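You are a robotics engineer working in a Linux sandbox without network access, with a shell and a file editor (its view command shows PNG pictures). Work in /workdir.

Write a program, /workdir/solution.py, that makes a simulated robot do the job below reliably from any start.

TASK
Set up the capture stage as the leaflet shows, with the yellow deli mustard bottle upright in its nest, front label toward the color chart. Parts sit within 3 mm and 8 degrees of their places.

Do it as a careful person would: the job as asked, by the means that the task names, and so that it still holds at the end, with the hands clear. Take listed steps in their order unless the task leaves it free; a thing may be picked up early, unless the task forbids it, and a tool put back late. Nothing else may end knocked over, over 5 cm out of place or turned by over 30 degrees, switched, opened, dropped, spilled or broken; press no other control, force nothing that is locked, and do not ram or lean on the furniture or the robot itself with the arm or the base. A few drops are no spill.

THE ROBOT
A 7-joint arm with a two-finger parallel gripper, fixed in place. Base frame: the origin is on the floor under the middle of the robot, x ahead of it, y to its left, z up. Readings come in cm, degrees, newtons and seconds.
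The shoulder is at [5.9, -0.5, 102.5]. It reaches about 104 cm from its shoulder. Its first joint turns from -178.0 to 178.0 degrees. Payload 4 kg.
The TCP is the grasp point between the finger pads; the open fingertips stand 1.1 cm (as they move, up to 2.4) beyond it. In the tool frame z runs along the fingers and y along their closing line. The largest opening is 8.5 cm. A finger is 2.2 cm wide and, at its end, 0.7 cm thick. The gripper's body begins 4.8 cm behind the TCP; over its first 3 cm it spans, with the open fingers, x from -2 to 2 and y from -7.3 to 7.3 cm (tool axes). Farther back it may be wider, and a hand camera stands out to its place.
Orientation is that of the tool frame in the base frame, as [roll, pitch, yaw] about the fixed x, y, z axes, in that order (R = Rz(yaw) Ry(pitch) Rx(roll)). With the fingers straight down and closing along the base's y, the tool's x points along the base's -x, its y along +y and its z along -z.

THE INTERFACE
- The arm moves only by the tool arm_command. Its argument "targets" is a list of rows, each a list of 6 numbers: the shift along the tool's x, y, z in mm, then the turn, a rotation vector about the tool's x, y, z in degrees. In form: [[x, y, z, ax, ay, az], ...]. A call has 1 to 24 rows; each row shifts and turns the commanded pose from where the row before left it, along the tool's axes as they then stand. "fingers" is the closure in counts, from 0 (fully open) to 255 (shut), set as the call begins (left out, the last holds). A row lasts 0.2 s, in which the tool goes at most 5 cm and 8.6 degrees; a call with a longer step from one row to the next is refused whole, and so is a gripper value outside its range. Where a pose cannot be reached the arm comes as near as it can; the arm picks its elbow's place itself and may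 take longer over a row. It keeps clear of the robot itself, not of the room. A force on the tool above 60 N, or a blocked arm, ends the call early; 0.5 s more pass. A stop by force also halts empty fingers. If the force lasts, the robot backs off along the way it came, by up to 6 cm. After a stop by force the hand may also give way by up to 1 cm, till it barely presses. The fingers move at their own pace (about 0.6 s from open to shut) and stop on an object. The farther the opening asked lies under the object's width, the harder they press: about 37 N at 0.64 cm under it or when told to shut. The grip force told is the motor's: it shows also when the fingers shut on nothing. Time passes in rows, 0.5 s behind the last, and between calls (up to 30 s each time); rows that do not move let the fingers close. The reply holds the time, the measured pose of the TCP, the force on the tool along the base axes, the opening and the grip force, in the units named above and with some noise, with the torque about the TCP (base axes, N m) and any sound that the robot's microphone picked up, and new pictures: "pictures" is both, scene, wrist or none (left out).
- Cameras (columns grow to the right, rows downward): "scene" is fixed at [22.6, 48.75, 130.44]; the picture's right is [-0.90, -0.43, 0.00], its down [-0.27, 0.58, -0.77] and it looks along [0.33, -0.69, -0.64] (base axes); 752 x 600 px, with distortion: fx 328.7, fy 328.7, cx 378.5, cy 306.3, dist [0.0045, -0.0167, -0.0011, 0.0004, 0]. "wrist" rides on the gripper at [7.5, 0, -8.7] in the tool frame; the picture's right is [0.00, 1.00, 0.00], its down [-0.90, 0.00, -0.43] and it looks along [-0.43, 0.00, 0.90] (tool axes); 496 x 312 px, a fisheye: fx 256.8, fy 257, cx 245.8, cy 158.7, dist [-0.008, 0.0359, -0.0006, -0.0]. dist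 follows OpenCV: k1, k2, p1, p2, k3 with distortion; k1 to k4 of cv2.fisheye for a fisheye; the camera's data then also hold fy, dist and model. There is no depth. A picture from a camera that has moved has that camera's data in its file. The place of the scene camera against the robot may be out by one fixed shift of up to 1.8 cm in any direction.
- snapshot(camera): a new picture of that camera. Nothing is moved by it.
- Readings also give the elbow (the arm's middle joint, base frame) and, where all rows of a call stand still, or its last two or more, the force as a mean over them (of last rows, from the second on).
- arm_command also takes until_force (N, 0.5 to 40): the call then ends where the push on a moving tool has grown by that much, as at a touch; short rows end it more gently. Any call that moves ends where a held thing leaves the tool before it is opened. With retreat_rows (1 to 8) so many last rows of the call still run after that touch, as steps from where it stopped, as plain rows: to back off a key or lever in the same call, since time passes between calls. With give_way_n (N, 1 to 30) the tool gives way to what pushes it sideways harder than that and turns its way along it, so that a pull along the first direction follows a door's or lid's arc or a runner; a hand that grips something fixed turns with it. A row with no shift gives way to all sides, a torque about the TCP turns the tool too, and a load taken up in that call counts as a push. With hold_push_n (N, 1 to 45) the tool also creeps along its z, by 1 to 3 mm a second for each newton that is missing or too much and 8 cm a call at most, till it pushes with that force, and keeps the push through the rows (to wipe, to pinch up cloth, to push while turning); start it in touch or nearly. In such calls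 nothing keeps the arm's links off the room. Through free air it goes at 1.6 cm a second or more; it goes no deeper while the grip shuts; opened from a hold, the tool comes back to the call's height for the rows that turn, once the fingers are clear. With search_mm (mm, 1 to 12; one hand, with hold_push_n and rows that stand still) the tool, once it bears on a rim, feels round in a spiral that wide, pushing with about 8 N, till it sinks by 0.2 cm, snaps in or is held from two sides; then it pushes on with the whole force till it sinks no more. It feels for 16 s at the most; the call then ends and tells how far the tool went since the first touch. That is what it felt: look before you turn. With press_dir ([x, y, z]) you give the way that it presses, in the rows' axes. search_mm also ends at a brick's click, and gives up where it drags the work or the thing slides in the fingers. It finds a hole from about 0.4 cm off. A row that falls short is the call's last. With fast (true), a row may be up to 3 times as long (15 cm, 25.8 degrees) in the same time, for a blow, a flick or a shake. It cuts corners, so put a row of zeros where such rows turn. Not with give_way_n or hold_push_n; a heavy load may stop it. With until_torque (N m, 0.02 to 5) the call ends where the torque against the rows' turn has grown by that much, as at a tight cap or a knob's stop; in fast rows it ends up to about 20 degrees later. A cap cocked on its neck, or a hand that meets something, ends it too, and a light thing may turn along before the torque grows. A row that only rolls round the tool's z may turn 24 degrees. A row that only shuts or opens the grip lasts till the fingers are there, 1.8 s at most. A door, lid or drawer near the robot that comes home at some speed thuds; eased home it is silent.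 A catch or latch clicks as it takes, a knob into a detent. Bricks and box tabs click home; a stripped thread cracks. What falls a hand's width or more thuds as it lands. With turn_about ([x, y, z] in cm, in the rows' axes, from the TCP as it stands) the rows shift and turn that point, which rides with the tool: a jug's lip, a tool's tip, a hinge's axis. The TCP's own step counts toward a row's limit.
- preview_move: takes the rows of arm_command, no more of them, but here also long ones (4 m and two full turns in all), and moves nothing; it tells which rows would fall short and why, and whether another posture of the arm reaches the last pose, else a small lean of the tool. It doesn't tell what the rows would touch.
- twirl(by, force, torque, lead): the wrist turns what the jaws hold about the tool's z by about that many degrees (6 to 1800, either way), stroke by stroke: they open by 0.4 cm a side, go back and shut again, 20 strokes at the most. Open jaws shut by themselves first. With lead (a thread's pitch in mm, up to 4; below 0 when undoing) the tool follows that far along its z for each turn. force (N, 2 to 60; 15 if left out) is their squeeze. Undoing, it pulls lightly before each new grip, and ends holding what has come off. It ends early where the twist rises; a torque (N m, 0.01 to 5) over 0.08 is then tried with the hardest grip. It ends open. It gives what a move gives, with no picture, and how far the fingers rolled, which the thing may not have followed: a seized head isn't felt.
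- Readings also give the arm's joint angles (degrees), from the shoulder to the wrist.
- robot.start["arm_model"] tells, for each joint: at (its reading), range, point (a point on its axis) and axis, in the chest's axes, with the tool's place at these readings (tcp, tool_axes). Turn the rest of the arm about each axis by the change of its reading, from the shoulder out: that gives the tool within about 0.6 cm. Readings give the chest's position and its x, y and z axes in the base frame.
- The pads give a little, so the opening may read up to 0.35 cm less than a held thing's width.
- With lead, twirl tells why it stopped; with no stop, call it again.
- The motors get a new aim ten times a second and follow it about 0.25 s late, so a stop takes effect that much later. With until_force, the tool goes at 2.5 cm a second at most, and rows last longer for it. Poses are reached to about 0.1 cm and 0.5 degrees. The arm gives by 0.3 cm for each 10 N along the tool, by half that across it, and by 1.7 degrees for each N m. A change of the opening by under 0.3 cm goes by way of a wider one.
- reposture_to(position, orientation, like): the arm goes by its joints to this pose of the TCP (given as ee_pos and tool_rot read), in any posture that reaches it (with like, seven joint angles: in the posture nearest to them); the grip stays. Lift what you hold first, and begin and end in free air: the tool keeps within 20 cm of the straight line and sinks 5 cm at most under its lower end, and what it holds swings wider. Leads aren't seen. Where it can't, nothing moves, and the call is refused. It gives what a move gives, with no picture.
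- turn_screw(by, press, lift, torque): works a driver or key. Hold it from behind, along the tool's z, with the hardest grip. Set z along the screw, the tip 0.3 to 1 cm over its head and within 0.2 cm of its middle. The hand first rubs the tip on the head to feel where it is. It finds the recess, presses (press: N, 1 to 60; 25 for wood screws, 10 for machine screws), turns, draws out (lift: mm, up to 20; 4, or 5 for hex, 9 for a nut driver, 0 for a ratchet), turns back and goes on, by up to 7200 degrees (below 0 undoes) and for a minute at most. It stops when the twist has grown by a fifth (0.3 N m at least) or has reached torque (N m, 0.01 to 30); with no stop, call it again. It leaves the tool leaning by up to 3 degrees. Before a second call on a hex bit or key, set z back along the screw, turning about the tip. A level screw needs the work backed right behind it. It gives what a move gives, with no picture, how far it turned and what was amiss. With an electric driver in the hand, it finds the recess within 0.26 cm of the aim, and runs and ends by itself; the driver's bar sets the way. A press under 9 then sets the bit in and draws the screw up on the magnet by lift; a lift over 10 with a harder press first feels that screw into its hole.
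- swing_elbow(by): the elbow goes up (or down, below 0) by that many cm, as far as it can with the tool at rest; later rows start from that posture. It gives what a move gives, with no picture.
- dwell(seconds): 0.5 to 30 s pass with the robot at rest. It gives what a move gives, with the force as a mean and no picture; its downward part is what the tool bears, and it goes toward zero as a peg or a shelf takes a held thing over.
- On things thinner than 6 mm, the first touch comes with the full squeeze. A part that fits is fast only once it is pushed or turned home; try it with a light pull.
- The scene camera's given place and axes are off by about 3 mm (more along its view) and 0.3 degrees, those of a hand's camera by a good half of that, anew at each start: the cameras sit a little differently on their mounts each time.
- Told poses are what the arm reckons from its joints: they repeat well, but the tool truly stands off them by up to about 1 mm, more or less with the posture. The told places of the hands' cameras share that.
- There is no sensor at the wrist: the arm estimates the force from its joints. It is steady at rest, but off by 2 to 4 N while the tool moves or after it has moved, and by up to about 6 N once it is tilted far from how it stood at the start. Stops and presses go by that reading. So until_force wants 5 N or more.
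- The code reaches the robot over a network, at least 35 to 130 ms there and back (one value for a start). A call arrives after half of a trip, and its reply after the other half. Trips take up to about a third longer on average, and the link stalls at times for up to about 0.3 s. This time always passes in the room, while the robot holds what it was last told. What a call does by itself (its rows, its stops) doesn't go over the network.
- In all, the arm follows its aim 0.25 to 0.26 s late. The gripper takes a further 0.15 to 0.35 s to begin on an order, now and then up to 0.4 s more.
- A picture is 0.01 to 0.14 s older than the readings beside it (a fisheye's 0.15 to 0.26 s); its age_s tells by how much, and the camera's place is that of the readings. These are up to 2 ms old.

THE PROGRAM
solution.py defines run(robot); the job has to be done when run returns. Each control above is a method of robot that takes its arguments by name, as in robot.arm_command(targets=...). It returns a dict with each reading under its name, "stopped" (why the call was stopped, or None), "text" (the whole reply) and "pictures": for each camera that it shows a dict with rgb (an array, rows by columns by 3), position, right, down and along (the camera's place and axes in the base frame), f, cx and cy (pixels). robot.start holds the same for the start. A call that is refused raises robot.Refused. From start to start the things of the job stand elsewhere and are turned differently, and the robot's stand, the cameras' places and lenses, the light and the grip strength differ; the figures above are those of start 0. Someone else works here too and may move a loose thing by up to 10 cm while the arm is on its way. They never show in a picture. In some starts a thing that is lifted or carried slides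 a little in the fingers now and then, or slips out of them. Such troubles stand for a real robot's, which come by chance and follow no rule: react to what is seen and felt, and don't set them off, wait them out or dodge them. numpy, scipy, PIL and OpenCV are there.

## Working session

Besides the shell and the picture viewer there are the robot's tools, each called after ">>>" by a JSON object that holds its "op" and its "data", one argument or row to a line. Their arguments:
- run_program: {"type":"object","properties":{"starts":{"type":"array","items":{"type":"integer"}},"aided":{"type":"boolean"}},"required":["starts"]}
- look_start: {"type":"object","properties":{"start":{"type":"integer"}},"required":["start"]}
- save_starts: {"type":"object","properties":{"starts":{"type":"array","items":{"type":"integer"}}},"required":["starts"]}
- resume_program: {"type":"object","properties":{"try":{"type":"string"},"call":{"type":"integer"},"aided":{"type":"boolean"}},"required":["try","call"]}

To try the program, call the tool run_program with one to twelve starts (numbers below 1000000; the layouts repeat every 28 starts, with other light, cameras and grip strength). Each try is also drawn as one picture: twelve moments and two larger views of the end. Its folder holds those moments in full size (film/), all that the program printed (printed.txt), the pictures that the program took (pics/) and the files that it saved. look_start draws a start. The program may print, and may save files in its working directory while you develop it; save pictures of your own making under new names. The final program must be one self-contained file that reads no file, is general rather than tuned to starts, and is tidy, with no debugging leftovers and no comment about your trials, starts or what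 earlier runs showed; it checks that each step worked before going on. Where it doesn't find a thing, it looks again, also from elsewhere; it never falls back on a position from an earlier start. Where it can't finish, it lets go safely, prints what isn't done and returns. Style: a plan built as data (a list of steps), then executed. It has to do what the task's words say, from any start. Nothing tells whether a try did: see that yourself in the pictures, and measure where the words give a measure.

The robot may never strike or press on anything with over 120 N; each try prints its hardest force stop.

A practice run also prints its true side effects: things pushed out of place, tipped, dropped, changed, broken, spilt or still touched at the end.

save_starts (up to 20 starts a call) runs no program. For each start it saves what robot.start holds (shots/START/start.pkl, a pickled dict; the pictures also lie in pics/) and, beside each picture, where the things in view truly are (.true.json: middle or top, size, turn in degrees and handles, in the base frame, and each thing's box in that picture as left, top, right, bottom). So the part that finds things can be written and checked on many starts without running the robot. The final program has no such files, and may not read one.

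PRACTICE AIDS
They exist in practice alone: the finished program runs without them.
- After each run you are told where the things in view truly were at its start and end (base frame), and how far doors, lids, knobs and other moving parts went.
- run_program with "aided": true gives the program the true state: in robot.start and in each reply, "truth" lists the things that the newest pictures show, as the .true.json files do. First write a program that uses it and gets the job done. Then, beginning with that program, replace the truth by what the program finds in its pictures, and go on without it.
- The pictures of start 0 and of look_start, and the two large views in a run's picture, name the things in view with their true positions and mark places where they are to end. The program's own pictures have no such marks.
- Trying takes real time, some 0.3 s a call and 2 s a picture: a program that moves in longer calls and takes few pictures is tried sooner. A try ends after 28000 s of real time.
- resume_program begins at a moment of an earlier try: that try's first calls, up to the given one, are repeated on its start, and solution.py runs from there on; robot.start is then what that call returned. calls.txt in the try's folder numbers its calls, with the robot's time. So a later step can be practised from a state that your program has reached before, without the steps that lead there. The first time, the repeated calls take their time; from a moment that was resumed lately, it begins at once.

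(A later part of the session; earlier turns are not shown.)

```bash
cd /workdir && awk 'length>120{print FILENAME":"FNR":"$0}' src/*.py | sed 's/^src\///'; cat tmp/sub.py
```

```text
b_things.py:23:    tip: tuple = (0, 0, 0)                         # all this holds for the part as if it were turned so about its middle
b_things.py:34:    lines: np.ndarray = None                       # rows of point, direction, normal and kind: bright 1, dark -1, border 0
b_things.py:139:              body(waist, (4.57, 2.75, 10.3), (4.41, 2.64, 12), (3.96, 2.4, 13.2), (2.95, 1.92, 14.3), (1.9, 1.62, 14.9)),
b_things.py:153:    lines = np.vstack([strokes(face((-1.45, 0, 1.45), zs), UP, -BACK, -1), strokes(face(xs, (2.4, 3.6)), RIGHT, -BACK, -1),
b_things.py:154:                       strokes(face((-2.82, 2.82), zs[3:]), UP, -BACK, 0), strokes(face(xs[:12], [1.26]), RIGHT, -BACK, 0)])
b_things.py:158:    return Thing("chart", [box((-3.16, 3.16), (-0.2, 0.2), (0.03, 4.97), colour="ink")], prints=paints, paints=paints, lines=lines,
b_things.py:161:                        *(Hold(5.0, height, 1.0, -np.inf, (90, 270), cost=3, tip=(0, 90, 0)) for height in (1, 2.5, 4))],
b_things.py:175:    return Thing("marker board", [box((-11, 11), (-8, 8), (0, 0.4), colour="plain")], 2, [], paints, np.vstack(lines), deck=0.4)
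b_things.py:203:                   link(1.4, [(pad + 1.3, drop - 1.8), (joint[0] + 0.45, joint[1] + 0.5), (joint[0] + 0.65, joint[1] - 0.2),
c_vision.py:7:         ("yellow", 0.22, -0.9, 0.15), ("yellow", 0.3, -1.45, 0.2), ("orange", 0.55, -0.55, 0.11), ("orange", 0.7, -1.1, 0.18),
c_vision.py:8:         ("red", 0.85, -0.16, 0.17), ("red", 1.4, -0.2, 0.25), ("green", -0.42, -0.48, 0.14), ("green", -0.9, -0.8, 0.25),
c_vision.py:41:    """A picture of the wrist camera. `covers` are the (thing, pose) pairs that ride with the camera and hide the room."""
c_vision.py:65:        return np.stack([self.lens["f"] * scale * x + self.lens["cx"], self.lens["fy"] * scale * y + self.lens["cy"]], -1)
c_vision.py:95:                odds[name] += np.exp(-np.hypot(redness + more * warm * clipped[..., 0] - a, blueness - b) / width) / width ** 2
c_vision.py:104:                       ink=1 - (table + colours["wood"]) * lit, blank=np.maximum(1 - lit, plain * ramp(light, -0.05, -0.3)) * (1 - busy),
c_vision.py:109:            colours.update({f"smooth {name}": own * (1 - busy), f"patterned {name}": own * busy, f"not {name}": 1 - own})
c_vision.py:130:        """A picture for each colour: up to 1 where it shows and nothing known explains it, down to -1 where all is as known."""
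c_vision.py:141:        clear = (kinds > 0) * (cv2.morphologyEx(kinds, cv2.MORPH_GRADIENT, np.ones((5, 5))) == 0) * self.clear_of(self.covers, 3)
c_vision.py:156:            points, directions, kinds = np.r_[points, at[shown]], np.r_[directions, along[shown]], np.r_[kinds, kind[shown, 0]]
c_vision.py:173:        return points, np.einsum("ni,nij->nj", across, moves), found[best], clarity[best] * np.where(kinds[:, 0] > 0, 4, 1)
c_vision.py:222:    return np.hstack([gradients @ frame[:3, :3], np.radians(np.cross(points - frame[:3, 3], gradients) @ frame[:3, :3])])
c_vision.py:230:        step = np.linalg.solve(rows.T @ (rows * heed[:, None]) + np.diag(prior), rows.T @ (heed * offsets) - prior * so_far)
c_vision.py:239:        points, gradients, offsets, weights = map(np.concatenate, zip(*(view.marks(thing, pose, reach, others) for view in views)))
c_vision.py:241:        moved += solve(sensitivity(frame @ shift(*moved[:3]), points, gradients), offsets, weights, spread, moved, reach / 3)
c_vision.py:254:            rows.append(np.hstack([sensitivity(stage.pose, points, gradients), -sensitivity(view.pose, points, gradients)]))
c_vision.py:272:    """From 0 to 1, how well the pictures show the worst of the thing's colours. Mere ink counts only for lack of others."""
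c_vision.py:284:        if other.deck and other.lines is not None and other.distance(other.pose, place(pose, thing.middle)) < thing.radius:
c_vision.py:345:            top = cv2.fillConvexPoly(np.zeros(self.bare.shape, np.uint8), cv2.convexHull(wide[:, ::-1].astype(np.int32)), 1)
c_vision.py:371:            beside = (place(lie, points) + min(0.7 * thing.radius, 1.3) * unit(normals * [1, 1, 0]))[abs(normals[:, 2]) < 0.6]
c_vision.py:378:            span = 360 if thing.name == "chart" or not upright else {0: 1, 1: 180}.get(thing.symmetry) or 360 / thing.symmetry
c_vision.py:394:        finds = ((best[i, j], shift(*self.cells[i, j]) @ turn(z=yaws[scores[:, i, j].argmax()]) @ lie) for i, j in peaks)
c_vision.py:396:        free = (find for find in finds if all(other.distance(other.pose, place(find[1], thing.middle)) > 0.5 for other in taken))
c_vision.py:419:        chance = ndimage.gaussian_filter(np.maximum(evidence, 0).sum(axis=0), 1).max(axis=2) ** 4 * self.in_reach + 1e-12
c_vision.py:425:            index = (turned[:, :len(kinds)] + (lift - TABLE)[:, None, None] * UP - self.cells[0, 0]) / [CELL, CELL, step]
d_planning.py:160:        return 1 + 2 * (below > 0.2) + np.maximum(below, beside) / 1.5 + 4 * ramp(edge, 10, 2) + 20 * ramp(abs(reach - 53), 20, 30)
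d_planning.py:171:        windows = [(0, 1), (0, 0.05), (0, 0.3), (0.2, 0.5), (0.5, 0.8), (0.7, 1)][:6 if np.linalg.norm(np.subtract(last, first)) > 25 else 1]
d_planning.py:206:    """A grip on a part, as the hand's pose in the part's frame, the wrist's roll for it, and where the part is to go."""
d_planning.py:246:    return [(cost, grip, width) for cost, _, grip, width in sorted(found, key=lambda find: find[0] + (find[1] / 22) ** 2)]
d_planning.py:257:                winding, roll = min((first + min(rolls(goal @ grip, roll))[0], roll) for first, roll in rolls(start @ grip))
f_job.py:31:FOUND, STILL_THERE = 0.5, 0.4                      # the likeness at which a thing counts as seen: anywhere, or where expected
f_job.py:39:          *(shift(side * across, 0, 1) @ turn(y=side * swing) for side in (-1, 1) for across in (1, 2) for swing in (-40, -20, 20, 40)),
f_job.py:41:ROLLS = [shift(z=down) @ turn(sway, swing) for down in (0.3, 1.2) for sway in (-24, -16, -8, 8, 16, 24) for swing in range(-24, 25, 12)]
f_job.py:43:                            for radius, first in ((0.18, 0), (0.33, 0.5)) for angle in first + np.arange(6) * np.pi / 3)]
f_job.py:97:        load, centre = (place(inverse(self.grip), own) for own in (spread_points(self.held.solids, 0.8), self.held.middle))
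f_job.py:143:        """A look at the points, past the things that may screen them: along one of the directions, and unlike earlier views."""
f_job.py:145:        for spin, lean, aside, farther in itertools.product(range(0, 360, 20), (-25, -15, 0, 12, 25, 40), (0, -25, 25), (1, 1.35)):
f_job.py:152:                cost += min(rolls(pose, self.arm.roll))[0] / 2 - 6 * max((ray @ direction for direction in directions), default=0)
f_job.py:218:            views.append(self.look_from(hand_pose((*middle - 4 * unit(middle), TABLE + height), heading(middle) + spin, (0, 5))))
f_job.py:229:            self.move_stage(max((pose @ turn(z=angle) for angle in QUARTERS), key=lambda pose: pose[:3, 0] @ stage.pose[:3, 0]))
f_job.py:277:        """Looks at the part from more sides till it is clear which way it faces, or else leaves that till it is placed."""
f_job.py:292:            slid, swung = np.linalg.norm((inverse(pads) @ pose @ inverse(before) @ pads)[:3, 3]), gap(part, pose, before)[1]
f_job.py:307:                attempt(pads @ slide @ inverse(pads) @ hand @ inverse(self.first_grip), 1, 1, 6, (10, 7, 4, 2.5, 1.5), 0.52)
f_job.py:331:        pose = fit(part, goal, views, others, np.array([0.5, 0.5, 0.01, 0, 0, 5 if part.symmetry else 0]), reaches=(5, 3, 2, 1.5))
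f_job.py:334:        return apart < 0.3 and turned < 7 and is_read(part.prints, lead) and likeness(part, pose, views, others) > STILL_THERE
f_job.py:454:        cost = (8 * ramp(room - size, 12, 2) + 8 * ramp(np.linalg.norm(cells - avoid, axis=1), 32, 15) + 6 * ramp(edge, 14, 4)
f_job.py:474:                    onward = move and best_move(part, pose, goals or poses_at(spot, [lie]), room, APPROACH, limit - move.cost)
f_job.py:482:        """The first move that takes the step's part toward its place, were some things not there, and if it is the last."""
f_job.py:565:        """Repeats the action till it is done. After trouble it first frees the hand, finds what fell and looks about."""
def sub(f,pairs):
    f='/workdir/'+f; s=open(f).read()
    for a,b in pairs:
        assert s.count(a)==1,(f,a,s.count(a))
        s=s.replace(a,b)
    open(f,'w').write(s)
def between(f,a,b,new):
    f='/workdir/'+f; s=open(f).read(); i=s.index(a); j=s.index(b,i) if b else len(s)
    open(f,'w').write(s[:i]+new+s[j:])
```

```bash
cd /workdir && cat build.sh && wc -l src/*.py && awk 'length>120{print FILENAME":"FNR":"$0}' src/*.py
```

```text
#!/bin/bash
cd /workdir; cat src/*.py > solution.py; [ "$1" = dev ] && cat tmp/dev.py >> solution.py; [ -n "$2" ] && echo "$2" >> solution.py; python3 -m py_compile solution.py
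  156 src/a_geometry.py
  214 src/b_things.py
  514 src/c_vision.py
  260 src/d_planning.py
   96 src/e_arm.py
  606 src/f_job.py
 1846 total
src/b_things.py:23:    tip: tuple = (0, 0, 0)                         # all this holds for the part as if it were turned so about its middle
src/b_things.py:34:    lines: np.ndarray = None                       # rows of point, direction, normal and kind: bright 1, dark -1, border 0
src/b_things.py:139:              body(waist, (4.57, 2.75, 10.3), (4.41, 2.64, 12), (3.96, 2.4, 13.2), (2.95, 1.92, 14.3), (1.9, 1.62, 14.9)),
src/b_things.py:153:    lines = np.vstack([strokes(face((-1.45, 0, 1.45), zs), UP, -BACK, -1), strokes(face(xs, (2.4, 3.6)), RIGHT, -BACK, -1),
src/b_things.py:154:                       strokes(face((-2.82, 2.82), zs[3:]), UP, -BACK, 0), strokes(face(xs[:12], [1.26]), RIGHT, -BACK, 0)])
src/b_things.py:158:    return Thing("chart", [box((-3.16, 3.16), (-0.2, 0.2), (0.03, 4.97), colour="ink")], prints=paints, paints=paints, lines=lines,
src/b_things.py:161:                        *(Hold(5.0, height, 1.0, -np.inf, (90, 270), cost=3, tip=(0, 90, 0)) for height in (1, 2.5, 4))],
src/b_things.py:175:    return Thing("marker board", [box((-11, 11), (-8, 8), (0, 0.4), colour="plain")], 2, [], paints, np.vstack(lines), deck=0.4)
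src/b_things.py:203:                   link(1.4, [(pad + 1.3, drop - 1.8), (joint[0] + 0.45, joint[1] + 0.5), (joint[0] + 0.65, joint[1] - 0.2),
src/c_vision.py:7:         ("yellow", 0.22, -0.9, 0.15), ("yellow", 0.3, -1.45, 0.2), ("orange", 0.55, -0.55, 0.11), ("orange", 0.7, -1.1, 0.18),
src/c_vision.py:8:         ("red", 0.85, -0.16, 0.17), ("red", 1.4, -0.2, 0.25), ("green", -0.42, -0.48, 0.14), ("green", -0.9, -0.8, 0.25),
src/c_vision.py:41:    """A picture of the wrist camera. `covers` are the (thing, pose) pairs that ride with the camera and hide the room."""
src/c_vision.py:65:        return np.stack([self.lens["f"] * scale * x + self.lens["cx"], self.lens["fy"] * scale * y + self.lens["cy"]], -1)
src/c_vision.py:95:                odds[name] += np.exp(-np.hypot(redness + more * warm * clipped[..., 0] - a, blueness - b) / width) / width ** 2
src/c_vision.py:104:                       ink=1 - (table + colours["wood"]) * lit, blank=np.maximum(1 - lit, plain * ramp(light, -0.05, -0.3)) * (1 - busy),
src/c_vision.py:109:            colours.update({f"smooth {name}": own * (1 - busy), f"patterned {name}": own * busy, f"not {name}": 1 - own})
src/c_vision.py:130:        """A picture for each colour: up to 1 where it shows and nothing known explains it, down to -1 where all is as known."""
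src/c_vision.py:141:        clear = (kinds > 0) * (cv2.morphologyEx(kinds, cv2.MORPH_GRADIENT, np.ones((5, 5))) == 0) * self.clear_of(self.covers, 3)
src/c_vision.py:156:            points, directions, kinds = np.r_[points, at[shown]], np.r_[directions, along[shown]], np.r_[kinds, kind[shown, 0]]
src/c_vision.py:173:        return points, np.einsum("ni,nij->nj", across, moves), found[best], clarity[best] * np.where(kinds[:, 0] > 0, 4, 1)
src/c_vision.py:222:    return np.hstack([gradients @ frame[:3, :3], np.radians(np.cross(points - frame[:3, 3], gradients) @ frame[:3, :3])])
src/c_vision.py:230:        step = np.linalg.solve(rows.T @ (rows * heed[:, None]) + np.diag(prior), rows.T @ (heed * offsets) - prior * so_far)
src/c_vision.py:239:        points, gradients, offsets, weights = map(np.concatenate, zip(*(view.marks(thing, pose, reach, others) for view in views)))
src/c_vision.py:241:        moved += solve(sensitivity(frame @ shift(*moved[:3]), points, gradients), offsets, weights, spread, moved, reach / 3)
src/c_vision.py:254:            rows.append(np.hstack([sensitivity(stage.pose, points, gradients), -sensitivity(view.pose, points, gradients)]))
src/c_vision.py:272:    """From 0 to 1, how well the pictures show the worst of the thing's colours. Mere ink counts only for lack of others."""
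src/c_vision.py:284:        if other.deck and other.lines is not None and other.distance(other.pose, place(pose, thing.middle)) < thing.radius:
src/c_vision.py:345:            top = cv2.fillConvexPoly(np.zeros(self.bare.shape, np.uint8), cv2.convexHull(wide[:, ::-1].astype(np.int32)), 1)
src/c_vision.py:371:            beside = (place(lie, points) + min(0.7 * thing.radius, 1.3) * unit(normals * [1, 1, 0]))[abs(normals[:, 2]) < 0.6]
src/c_vision.py:378:            span = 360 if thing.name == "chart" or not upright else {0: 1, 1: 180}.get(thing.symmetry) or 360 / thing.symmetry
src/c_vision.py:394:        finds = ((best[i, j], shift(*self.cells[i, j]) @ turn(z=yaws[scores[:, i, j].argmax()]) @ lie) for i, j in peaks)
src/c_vision.py:396:        free = (find for find in finds if all(other.distance(other.pose, place(find[1], thing.middle)) > 0.5 for other in taken))
src/c_vision.py:419:        chance = ndimage.gaussian_filter(np.maximum(evidence, 0).sum(axis=0), 1).max(axis=2) ** 4 * self.in_reach + 1e-12
src/c_vision.py:425:            index = (turned[:, :len(kinds)] + (lift - TABLE)[:, None, None] * UP - self.cells[0, 0]) / [CELL, CELL, step]
src/d_planning.py:160:        return 1 + 2 * (below > 0.2) + np.maximum(below, beside) / 1.5 + 4 * ramp(edge, 10, 2) + 20 * ramp(abs(reach - 53), 20, 30)
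src/d_planning.py:171:        windows = [(0, 1), (0, 0.05), (0, 0.3), (0.2, 0.5), (0.5, 0.8), (0.7, 1)][:6 if np.linalg.norm(np.subtract(last, first)) > 25 else 1]
src/d_planning.py:206:    """A grip on a part, as the hand's pose in the part's frame, the wrist's roll for it, and where the part is to go."""
src/d_planning.py:246:    return [(cost, grip, width) for cost, _, grip, width in sorted(found, key=lambda find: find[0] + (find[1] / 22) ** 2)]
src/d_planning.py:257:                winding, roll = min((first + min(rolls(goal @ grip, roll))[0], roll) for first, roll in rolls(start @ grip))
src/f_job.py:31:FOUND, STILL_THERE = 0.5, 0.4                      # the likeness at which a thing counts as seen: anywhere, or where expected
src/f_job.py:39:          *(shift(side * across, 0, 1) @ turn(y=side * swing) for side in (-1, 1) for across in (1, 2) for swing in (-40, -20, 20, 40)),
src/f_job.py:41:ROLLS = [shift(z=down) @ turn(sway, swing) for down in (0.3, 1.2) for sway in (-24, -16, -8, 8, 16, 24) for swing in range(-24, 25, 12)]
src/f_job.py:43:                            for radius, first in ((0.18, 0), (0.33, 0.5)) for angle in first + np.arange(6) * np.pi / 3)]
src/f_job.py:97:        load, centre = (place(inverse(self.grip), own) for own in (spread_points(self.held.solids, 0.8), self.held.middle))
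src/f_job.py:143:        """A look at the points, past the things that may screen them: along one of the directions, and unlike earlier views."""
src/f_job.py:145:        for spin, lean, aside, farther in itertools.product(range(0, 360, 20), (-25, -15, 0, 12, 25, 40), (0, -25, 25), (1, 1.35)):
src/f_job.py:152:                cost += min(rolls(pose, self.arm.roll))[0] / 2 - 6 * max((ray @ direction for direction in directions), default=0)
src/f_job.py:218:            views.append(self.look_from(hand_pose((*middle - 4 * unit(middle), TABLE + height), heading(middle) + spin, (0, 5))))
src/f_job.py:229:            self.move_stage(max((pose @ turn(z=angle) for angle in QUARTERS), key=lambda pose: pose[:3, 0] @ stage.pose[:3, 0]))
src/f_job.py:277:        """Looks at the part from more sides till it is clear which way it faces, or else leaves that till it is placed."""
src/f_job.py:292:            slid, swung = np.linalg.norm((inverse(pads) @ pose @ inverse(before) @ pads)[:3, 3]), gap(part, pose, before)[1]
src/f_job.py:307:                attempt(pads @ slide @ inverse(pads) @ hand @ inverse(self.first_grip), 1, 1, 6, (10, 7, 4, 2.5, 1.5), 0.52)
src/f_job.py:331:        pose = fit(part, goal, views, others, np.array([0.5, 0.5, 0.01, 0, 0, 5 if part.symmetry else 0]), reaches=(5, 3, 2, 1.5))
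src/f_job.py:334:        return apart < 0.3 and turned < 7 and is_read(part.prints, lead) and likeness(part, pose, views, others) > STILL_THERE
src/f_job.py:454:        cost = (8 * ramp(room - size, 12, 2) + 8 * ramp(np.linalg.norm(cells - avoid, axis=1), 32, 15) + 6 * ramp(edge, 14, 4)
src/f_job.py:474:                    onward = move and best_move(part, pose, goals or poses_at(spot, [lie]), room, APPROACH, limit - move.cost)
src/f_job.py:482:        """The first move that takes the step's part toward its place, were some things not there, and if it is the last."""
src/f_job.py:565:        """Repeats the action till it is done. After trouble it first frees the hand, finds what fell and looks about."""
```

```bash
cd /workdir && cat src/a_geometry.py src/b_things.py
```

```text
"""Sets up the capture stage as its leaflet shows. Lengths are in cm; a pose is a 4 x 4 matrix."""
import collections
import functools
import itertools
from dataclasses import dataclass, field, replace

import cv2
import numpy as np
from scipy import ndimage
from scipy.sparse import coo_matrix
from scipy.sparse.csgraph import dijkstra
from scipy.spatial import ConvexHull, KDTree
from scipy.spatial.transform import Rotation

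RIGHT, BACK, UP = np.eye(3)


# ---------------------------------------------------------------- geometry

def shift(x=0.0, y=0.0, z=0.0):
    pose = np.eye(4)
    pose[:3, 3] = x, y, z
    return pose


def turn(x=0.0, y=0.0, z=0.0):
    """The pose of a rotation vector in degrees."""
    pose = np.eye(4)
    pose[:3, :3] = cv2.Rodrigues(np.radians([x, y, z], dtype=float))[0]
    return pose


def inverse(pose):
    back = np.eye(4)
    back[:3, :3] = pose[:3, :3].T
    back[:3, 3] = -pose[:3, 3] @ pose[:3, :3]
    return back


def place(pose, points):
    return np.asarray(points) @ pose[:3, :3].T + pose[:3, 3]


def unit(vectors):
    return vectors / (np.linalg.norm(vectors, axis=-1, keepdims=True) + 1e-12)


def turn_of(pose):
    """The rotation vector of a pose, in degrees."""
    return Rotation.from_matrix(pose[:3, :3]).as_rotvec(degrees=True)


def angle_between(a, b):
    return np.degrees(np.arccos(np.clip(unit(a) @ unit(b), -1, 1)))


def swing_to(a, b):
    """The least turn that brings the direction a to b."""
    return turn(*unit(np.cross(a, b)) * angle_between(a, b))


def about(point, rotation):
    """The rotation, made about this point."""
    return shift(*point) @ rotation @ shift(*-np.asarray(point))


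def heading(vector):
    return np.degrees(np.arctan2(vector[1], vector[0]))


def is_tipped(pose):
    return bool(pose[2, 2] < 0.94)


def wrap(degrees):
    return (degrees + 180) % 360 - 180


class Solid:
    """A convex piece of a thing. Of a smooth piece only the thing's outline shows in a picture."""

    def __init__(self, points, colour=None, smooth=False):
        hull = ConvexHull(points)
        self.colour, self.smooth = colour, smooth
        self.corners = hull.points[hull.vertices]
        self.triangles, self.normals = hull.points[hull.simplices], hull.equations[:, :3]
        _, first, face = np.unique(hull.equations.round(5) + 0.0, axis=0, return_index=True, return_inverse=True)
        self.planes, face = hull.equations[first], face.ravel()
        edges = [(np.delete(hull.simplices[i], k), (face[i], face[j]))
                 for i, beside in enumerate(hull.neighbors) for k, j in enumerate(beside) if face[i] < face[j]]
        self.edge_ends = hull.points[np.array([ends for ends, _ in edges])]
        self.edge_faces = np.array([faces for _, faces in edges])
        self.creased = np.prod(self.planes[self.edge_faces, :3], axis=1).sum(axis=1) < 0.75
        self.middle = (self.corners.min(axis=0) + self.corners.max(axis=0)) / 2
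        self.radius = np.linalg.norm(self.corners - self.middle, axis=1).max()

    def distance(self, points):
        """No more than the true distance of each point; below zero inside."""
        return (points @ self.planes[:, :3].T + self.planes[:, 3]).max(axis=-1)

    def blocks(self, eye, points, reach=1.0, grown=0.0):
        """Which of the rays from the eye meet the piece within `reach` times the way to their point."""
        rays = points - eye
        hit = np.linalg.norm(np.cross(unit(rays), self.middle - eye), axis=1) < self.radius + 2 * grown
        if hit.any():
            slope = rays[hit] @ self.planes[:, :3].T
            slope[abs(slope) < 1e-9] = 1e-9
            when = (grown - self.planes[:, 3] - self.planes[:, :3] @ eye) / slope
            enters = np.where(slope < 0, when, 0).max(axis=1)
            hit[hit] = enters < np.minimum(np.where(slope > 0, when, np.inf).min(axis=1), reach)
        return hit

    def edges(self, eye, spacing):
        """Points on the edges that face the eye, with their directions and whether they bound the piece."""
        facing = (self.planes[:, :3] @ eye + self.planes[:, 3] > 0)[self.edge_faces]
        bounding = facing[:, 0] != facing[:, 1]
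        shown = bounding if self.smooth else bounding | (facing[:, 0] & self.creased)
        start, end = self.edge_ends[shown].transpose(1, 0, 2)
        length = np.linalg.norm(end - start, axis=1)
        ends_at = np.cumsum(length)
        along = np.arange(spacing / 2, ends_at[-1] if len(length) else 0, spacing)
        edge = np.searchsorted(ends_at, along)
        direction = unit(end - start)[edge]
        return end[edge] - direction * (ends_at[edge] - along)[:, None], direction, bounding[shown][edge]

    def surface(self, spacing):
        """Points spread over the faces, with their normals."""
        a, b, c = self.triangles.transpose(1, 0, 2)
        area = np.cumsum(np.linalg.norm(np.cross(b - a, c - a), axis=1) / 2)
        count = max(4, int(area[-1] / spacing ** 2))
        k = np.arange(count) + 0.5
        face = np.searchsorted(area, k * area[-1] / count)
        u, v = (k * 0.7548777 % 1)[:, None], (k * 0.5698403 % 1)[:, None]
        u, v = np.where(u + v > 1, 1 - u, u), np.where(u + v > 1, 1 - v, v)
        return a[face] + u * (b - a)[face] + v * (c - a)[face], self.normals[face]


def box(xs, ys, zs, **look):
    return Solid(list(itertools.product(xs, ys, zs)), **look)


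def ring(a, b, z, power=2.0, sides=24):
    """A level superellipse with the half axes a and b."""
    angle = (np.arange(sides) + 0.5) * 2 * np.pi / sides
    c, s = np.cos(angle), np.sin(angle)
    scale = (abs(c) ** power + abs(s) ** power) ** (-1 / power)
    return np.c_[a * scale * c, b * scale * s, np.full(sides, z)]


def lathe(profile, at=(0, 0), **look):
    return Solid(np.vstack([ring(r, r, z) for r, z in profile]) + [*at, 0], **look)


def ball(radius, height, **look):
    angles = np.radians(np.arange(7.5, 180, 15))
    return lathe(zip(radius * np.sin(angles), height + radius * np.cos(angles)), smooth=True, **look)


# ---------------------------------------------------------------- the things, each with its origin under its middle

TABLE = 74.0
PLATE = 1.4
CUBE_COLOURS = "red", "green", "blue", "orange"
QUARTERS = 0, 90, 180, 270
ANY_WAY = tuple(range(0, 360, 15))
OTHER_FACES = (90, 0, 0), (-90, 0, 0), (0, 90, 0), (0, -90, 0), (0, 180, 0)


@dataclass
class Hold:
    """A way to grip a part: the point of the pads that lies `bite` behind their tips meets its axis at `height`."""
    width: float
    height: float
    bite: float
    floor: float                                   # the pads stay above this height on the upright part
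    headings: tuple                                # of the hand's x about the part's axis
    sides: tuple = (0,)                            # shifts of the pads along the part
    cost: float = 0.0
    tip: tuple = (0, 0, 0)                         # all this holds for the part as if it were turned so about its middle


@dataclass(eq=False)
class Thing:
    """A thing's shape and look, and its pose once it is found."""
    name: str
    solids: list
    symmetry: int = 1                              # equal turns about its axis; 0 when it is round
    prints: list = field(default_factory=list)     # (colour, points, normal): what tells its sides apart
    paints: list = field(default_factory=list)     # the same, for colours that are not those of a whole solid
    lines: np.ndarray = None                       # rows of point, direction, normal and kind: bright 1, dark -1, border 0
    holds: list = field(default_factory=list)
    flips: tuple = ()                              # turns about its middle that only its prints tell apart
    tips: tuple = ()                               # turns from upright to the other ways in which it can lie
    deck: float = 0.0                              # the height of its top, if other things may stand on it
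    sway: float = 0.4                              # degrees by which it may rock sideways between the pads
    pose: np.ndarray = None
    lead: float = 0.0                              # how surely its prints have told which way it faces

    def __post_init__(self):
        self.corners = np.vstack([solid.corners for solid in self.solids])
        self.middle = (self.corners.min(axis=0) + self.corners.max(axis=0)) / 2
        self.radius = np.linalg.norm(self.corners - self.middle, axis=1).max()
        self.probes = np.vstack([0.8 * solid.surface(self.radius / 2)[0] + 0.2 * solid.middle for solid in self.solids])
        centred = (turn(*tip) @ shift(*-self.middle) for tip in self.tips)
        self.lies = [shift(z=-place(pose, self.corners)[:, 2].min()) @ pose for pose in centred]

    def blocks(self, pose, eye, points, reach=1.0, grown=0.0):
        back = inverse(pose)
        eye, points = place(back, eye), place(back, points)
        hit = np.linalg.norm(np.cross(unit(points - eye), self.middle - eye), axis=1) < self.radius + 2 * grown
        if hit.any():
            hit[hit] = np.any([solid.blocks(eye, points[hit], reach, grown) for solid in self.solids], axis=0)
        return hit

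    def distance(self, pose, points):
        points = place(inverse(pose), points)
        return np.min([solid.distance(points) for solid in self.solids], axis=0)


def twins(part, pose):
    """The poses in which the part looks the same."""
    return [pose @ turn(z=angle) for angle in (range(0, 360, 360 // part.symmetry) if part.symmetry else ANY_WAY)]


def patch(xs, ys, zs, count=5):
    """A grid of points within a flat rectangle."""
    return np.array(list(itertools.product(*(np.unique(np.linspace(*span, count)) for span in (xs, ys, zs)))))


def strokes(points, direction, normal, kind):
    return np.hstack([points, np.tile([*direction, *normal, kind], (len(points), 1))])


def square(half, zs, at=(0, 0), **look):
    return box((at[0] - half, at[0] + half), (at[1] - half, at[1] + half), zs, **look)


def make_stage():
    solids = [square(10, (0, PLATE), colour="black"), square(0.9, (PLATE, PLATE + 1.2), (0, -0.5))]
    prints = [("light", patch((-0.3, 0.3), (-9.1, -8.7), (PLATE, PLATE), 2), UP),
              ("light", patch((-2.2, 2.2), (-8.25, -8.25), (PLATE + 1, PLATE + 1)), UP),
              ("light", patch((-2.2, 2.2), (-7.35, -7.35), (PLATE + 1, PLATE + 1)), UP)]
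    for side in (-1, 1):
        solids += [square(0.5, (PLATE, PLATE + 1.1), (7.8 * side, y)) for y in (2.0, -7.8)]
        solids += [lathe([(0.4, PLATE), (0.4, PLATE + 1.7)], (7.8 * side, 8.0), smooth=True),
                   box((-2.6, 2.6), (-7.8 + 0.26 * side, -7.8 + 0.66 * side), (PLATE, PLATE + 1)),
                   box((3.28 * side, 3.67 * side), (-8.45, -7.15), (PLATE, PLATE + 1))]
        prints.append(("light", patch((7.6 * side, 8 * side), (1.8, 2.2), (PLATE + 1.1, PLATE + 1.1), 2), UP))
    across, along = np.meshgrid(2.45 * np.arange(-3, 4), 2.45 * (np.arange(-3, 3)[:, None] + [0.25, 0.5, 0.75]))
    points = np.c_[across.ravel(), along.ravel(), np.full(across.size, PLATE)]
    lines = np.vstack([strokes(points, BACK, UP, 1), strokes(points[:, [1, 0, 2]], RIGHT, UP, 1)])
    return Thing("stage", solids, prints=prints, lines=lines, flips=((0, 0, 90), (0, 0, 180), (0, 0, -90)), deck=PLATE)


def make_riser():
    def block(*levels):
        return Solid(np.vstack([patch((-half, half), (-half, half), (z, z), 2) for half, z in levels]), colour="metal")
    solids = [block((2.28, 0.05), (2.28, 2.9), (2.18, 3)), block((0.9, 3), (0.9, 3.98), (0.73, 4.15))]
    return Thing("riser", solids, 4, holds=[Hold(4.6, 1.6, 1.0, 0.4, QUARTERS)], tips=OTHER_FACES)


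def make_nest():
    solids = [box((-5.25, 5.25), (-2.58, 2.58), (0, 1.6), colour="white")]
    rim = np.array([(3.45, 2.79), (4.45, 2.08), (5.08, 0.9), (5.08, -0.9), (4.45, -2.08), (3.45, -2.79)])
    for end, k in itertools.product((-1, 1), range(len(rim) - 1)):
        outer = rim[k:k + 2] * end
        levels = (outer, 1.6), (outer, 3.1), (outer * [0.924, 0.9], 1.6), (outer * [0.924, 0.9], 2.4)
        solids.append(Solid([(*point, z) for points, z in levels for point in points], colour="white", smooth=True))
    return Thing("nest", solids, 2, holds=[Hold(5.2, 0.9, 0.7, 0.2, (0, 180))], tips=OTHER_FACES)


def make_ball(name, colour):
    solids = [ball(1.9, 7.95, colour=colour), lathe([(0.97, 0), (0.97, 2.9)], colour="black", smooth=True),
              lathe([(0.37, 2.9), (0.37, 6.1)], smooth=True)]
    return Thing(name, solids, 0, holds=[Hold(3.8, 7.95, 1.85, 0, ANY_WAY)], tips=((0, 83.3, 0),), sway=30)


def make_cube(colour):
    holds = [Hold(3.0, 1.6, 1.0, 0.35, QUARTERS, (0, -0.6, 0.6, -1.2, 1.2)),
             Hold(3.0, 2.2, 0.6, 1.2, QUARTERS, (0, -0.6, 0.6, -1.2, 1.2), cost=1.5),
             Hold(4.2, 1.7, 1.0, 0.5, (45, 135, 225, 315), (0, -0.3, 0.3), cost=2)]
    socket = ring(0.55, 0.55, 0, 8, 12)
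    prints = [(f"smooth {colour}", socket + 3 * UP, UP), (f"patterned {colour}", socket, -UP)]
    for side in map(lambda angle: turn(z=angle), QUARTERS):
        prints.append((f"not {colour}", place(side, patch((1.5, 1.5), (-0.5, 0.5), (1.1, 2.1), 3)), side[:3, 0]))
    return Thing(f"{colour} cube", [square(1.475, (0.025, 2.975), colour=colour)], 4, prints, holds=holds,
                 flips=OTHER_FACES, tips=OTHER_FACES)


def make_bottle():
    def body(*levels):
        return Solid(np.vstack([ring(a, b, z, 2.6, 32) for a, b, z in levels]), colour="yellow", smooth=True)
    waist = 4.15, 2.52, 6.2
    solids = [body((4.04, 2.3, 0), (4.53, 2.75, 0.5), (4.61, 2.8, 1.8), (4.47, 2.72, 3.5), waist),
              body(waist, (4.57, 2.75, 10.3), (4.41, 2.64, 12), (3.96, 2.4, 13.2), (2.95, 1.92, 14.3), (1.9, 1.62, 14.9)),
              lathe([(1.85, 15.1), (1.9, 16.2)], colour="yellow", smooth=True),
              lathe([(1.22, 16.2), (1.24, 16.7), (0.45, 18.6)], colour="yellow", smooth=True)]
    prints = [("not yellow", patch((-1.6, 1.6), (-2.6, -2.6), (6.4, 9.8)), -BACK),
              ("yellow", patch((-1.6, 1.6), (2.6, 2.6), (6.4, 9.8)), BACK)]
    return Thing("bottle", solids, prints=prints, holds=[Hold(3.66, 15.65, 0.7, 14.85, ANY_WAY)],
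                 flips=((0, 0, 180),), tips=OTHER_FACES[:2], sway=3)


def make_chart():
    def face(xs, zs):
        return np.array(list(itertools.product(xs, [-0.2], zs)))
    columns, rows = 1.45 * np.arange(-1.5, 2), 3.0 + 1.2 * np.arange(-1, 2)
    xs, zs = np.add.outer(columns, [-0.45, -0.15, 0.15, 0.45]).ravel(), np.add.outer(rows, [-0.3, 0, 0.3]).ravel()
    lines = np.vstack([strokes(face((-1.45, 0, 1.45), zs), UP, -BACK, -1), strokes(face(xs, (2.4, 3.6)), RIGHT, -BACK, -1),
                       strokes(face((-2.82, 2.82), zs[3:]), UP, -BACK, 0), strokes(face(xs[:12], [1.26]), RIGHT, -BACK, 0)])
    paints = [("colourful", np.vstack([face(xs[1::2], zs[3:6]), face(xs[[5, 6, 13, 14]], zs[6:])]), -BACK),
              ("grey", face(xs[:12:2], zs[:3]), -BACK),
              ("blank", patch((-2.6, 2.6), (0.2, 0.2), (0.9, 4.1), 6), BACK)]
    return Thing("chart", [box((-3.16, 3.16), (-0.2, 0.2), (0.03, 4.97), colour="ink")], prints=paints, paints=paints, lines=lines,
                 holds=[Hold(6.4, 3.4, 1.3, 1.6, (90, 270), (0, -0.5, 0.5)),
                        *(Hold(6.4, height, 1.0, 0.3, (90, 270), cost=2) for height in (1.3, 2.2)),
                        *(Hold(5.0, height, 1.0, -np.inf, (90, 270), cost=3, tip=(0, 90, 0)) for height in (1, 2.5, 4))],
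                 flips=((0, 0, 180), (0, 180, 0), (180, 0, 0)), tips=OTHER_FACES)


def make_rest():
    return Thing("parts rest", [box((-11, 11), (-3.5, 3.5), (0, 0.9), colour="wood")], 2, deck=0.9)


def make_board():
    markers = np.array([(x, y, 0.4) for x in (-9, -3, 3, 9) for y in (-5.95, 0, 5.95) if y or abs(x) > 3])
    sides = [turn(z=angle) for angle in QUARTERS]
    lines = [strokes(marker + place(side, patch((-0.9, 0.9), (1.55, 1.55), (0, 0), 3)), side[:3, 0], UP, 0)
             for marker in markers for side in sides]
    paints = [("busy", np.vstack([marker + patch((-0.9, 0.9), (-0.9, 0.9), (0, 0), 2) for marker in markers]), UP)]
    return Thing("marker board", [box((-11, 11), (-8, 8), (0, 0.4), colour="plain")], 2, [], paints, np.vstack(lines), deck=0.4)


def make_leaflet():
    def prism(outline, **look):
        return Solid([(x, y, z) for x in (-21, 21) for y, z in outline], smooth=True, **look)
    return Thing("leaflet", [prism([(0, 0), (3.06, 6), (18, 6), (19.3, 0)], colour="plain"),
                             prism([(3.06, 6), (13.5, 26.5), (18, 6)])])


@functools.lru_cache
def make_hand(opening, with_camera=True):
    """The gripper and the wrist behind it, in the tool frame."""
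    inward, drop = (8.5 - opening) / 2, finger_drop(opening)
    solids = [box((-3, 3), (-3.75, 3.75), (-10, -7.5)), box((-1.5, 1.5), (-2, 2), (-7.5, -4.9)),
              lathe([(3.8, -9.9), (4.6, -17), (4.6, -26)]), lathe([(4.6, -26), (7, -29), (7, -36)]),
              box((-5.4, -3.2), (-1.7, 1.7), (-12, -8.3)),
              box((3.5, 7.3), (-4.5, 4.5), (-16.5, -13.5))]
    if with_camera:
        solids.append(Solid([*place(LENS, patch((-1.4, 1.4), (-1.4, 1.4), (-2.6, 0.1), 2)), (3.7, 0, -12.5)]))
    for side in (-1, 1):
        def link(half, outline):
            return Solid([(x, side * y, z) for x in (-half, half) for y, z in outline])
        pad, joint = opening / 2, (6.82 - inward, drop - 4.0)
        solids += [link(1.1, [(pad, drop + 1.1), (pad + 0.75, drop + 1.1), (pad + 1.3, drop + 0.45),
                              (pad + 1.3, drop - 2.64), (pad, drop - 2.64)]),
                   link(1.95, [(0.8, -7.4), (1.8, -8.2), (pad + 1.35, drop - 3.6), (pad + 1.2, drop - 2.8),
                               (pad + 0.3, drop - 2.8)]),
                   link(1.4, [(pad + 1.3, drop - 1.8), (joint[0] + 0.45, joint[1] + 0.5), (joint[0] + 0.65, joint[1] - 0.2),
                              (6.85 - 0.2 * inward, 0.5 * inward - 9), (3, -9), (pad + 0.8, drop - 3.3)])]
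    return Thing("hand", solids)


def finger_drop(opening):
    """How far the fingers advance as they close."""
    return np.sqrt(5.75 ** 2 - (opening / 2 - 0.55) ** 2) - 4.4


DOWN = turn(x=180)
LENS = shift(7.53, 0, -8.65) @ turn(y=-25.5) @ turn(z=90)
```

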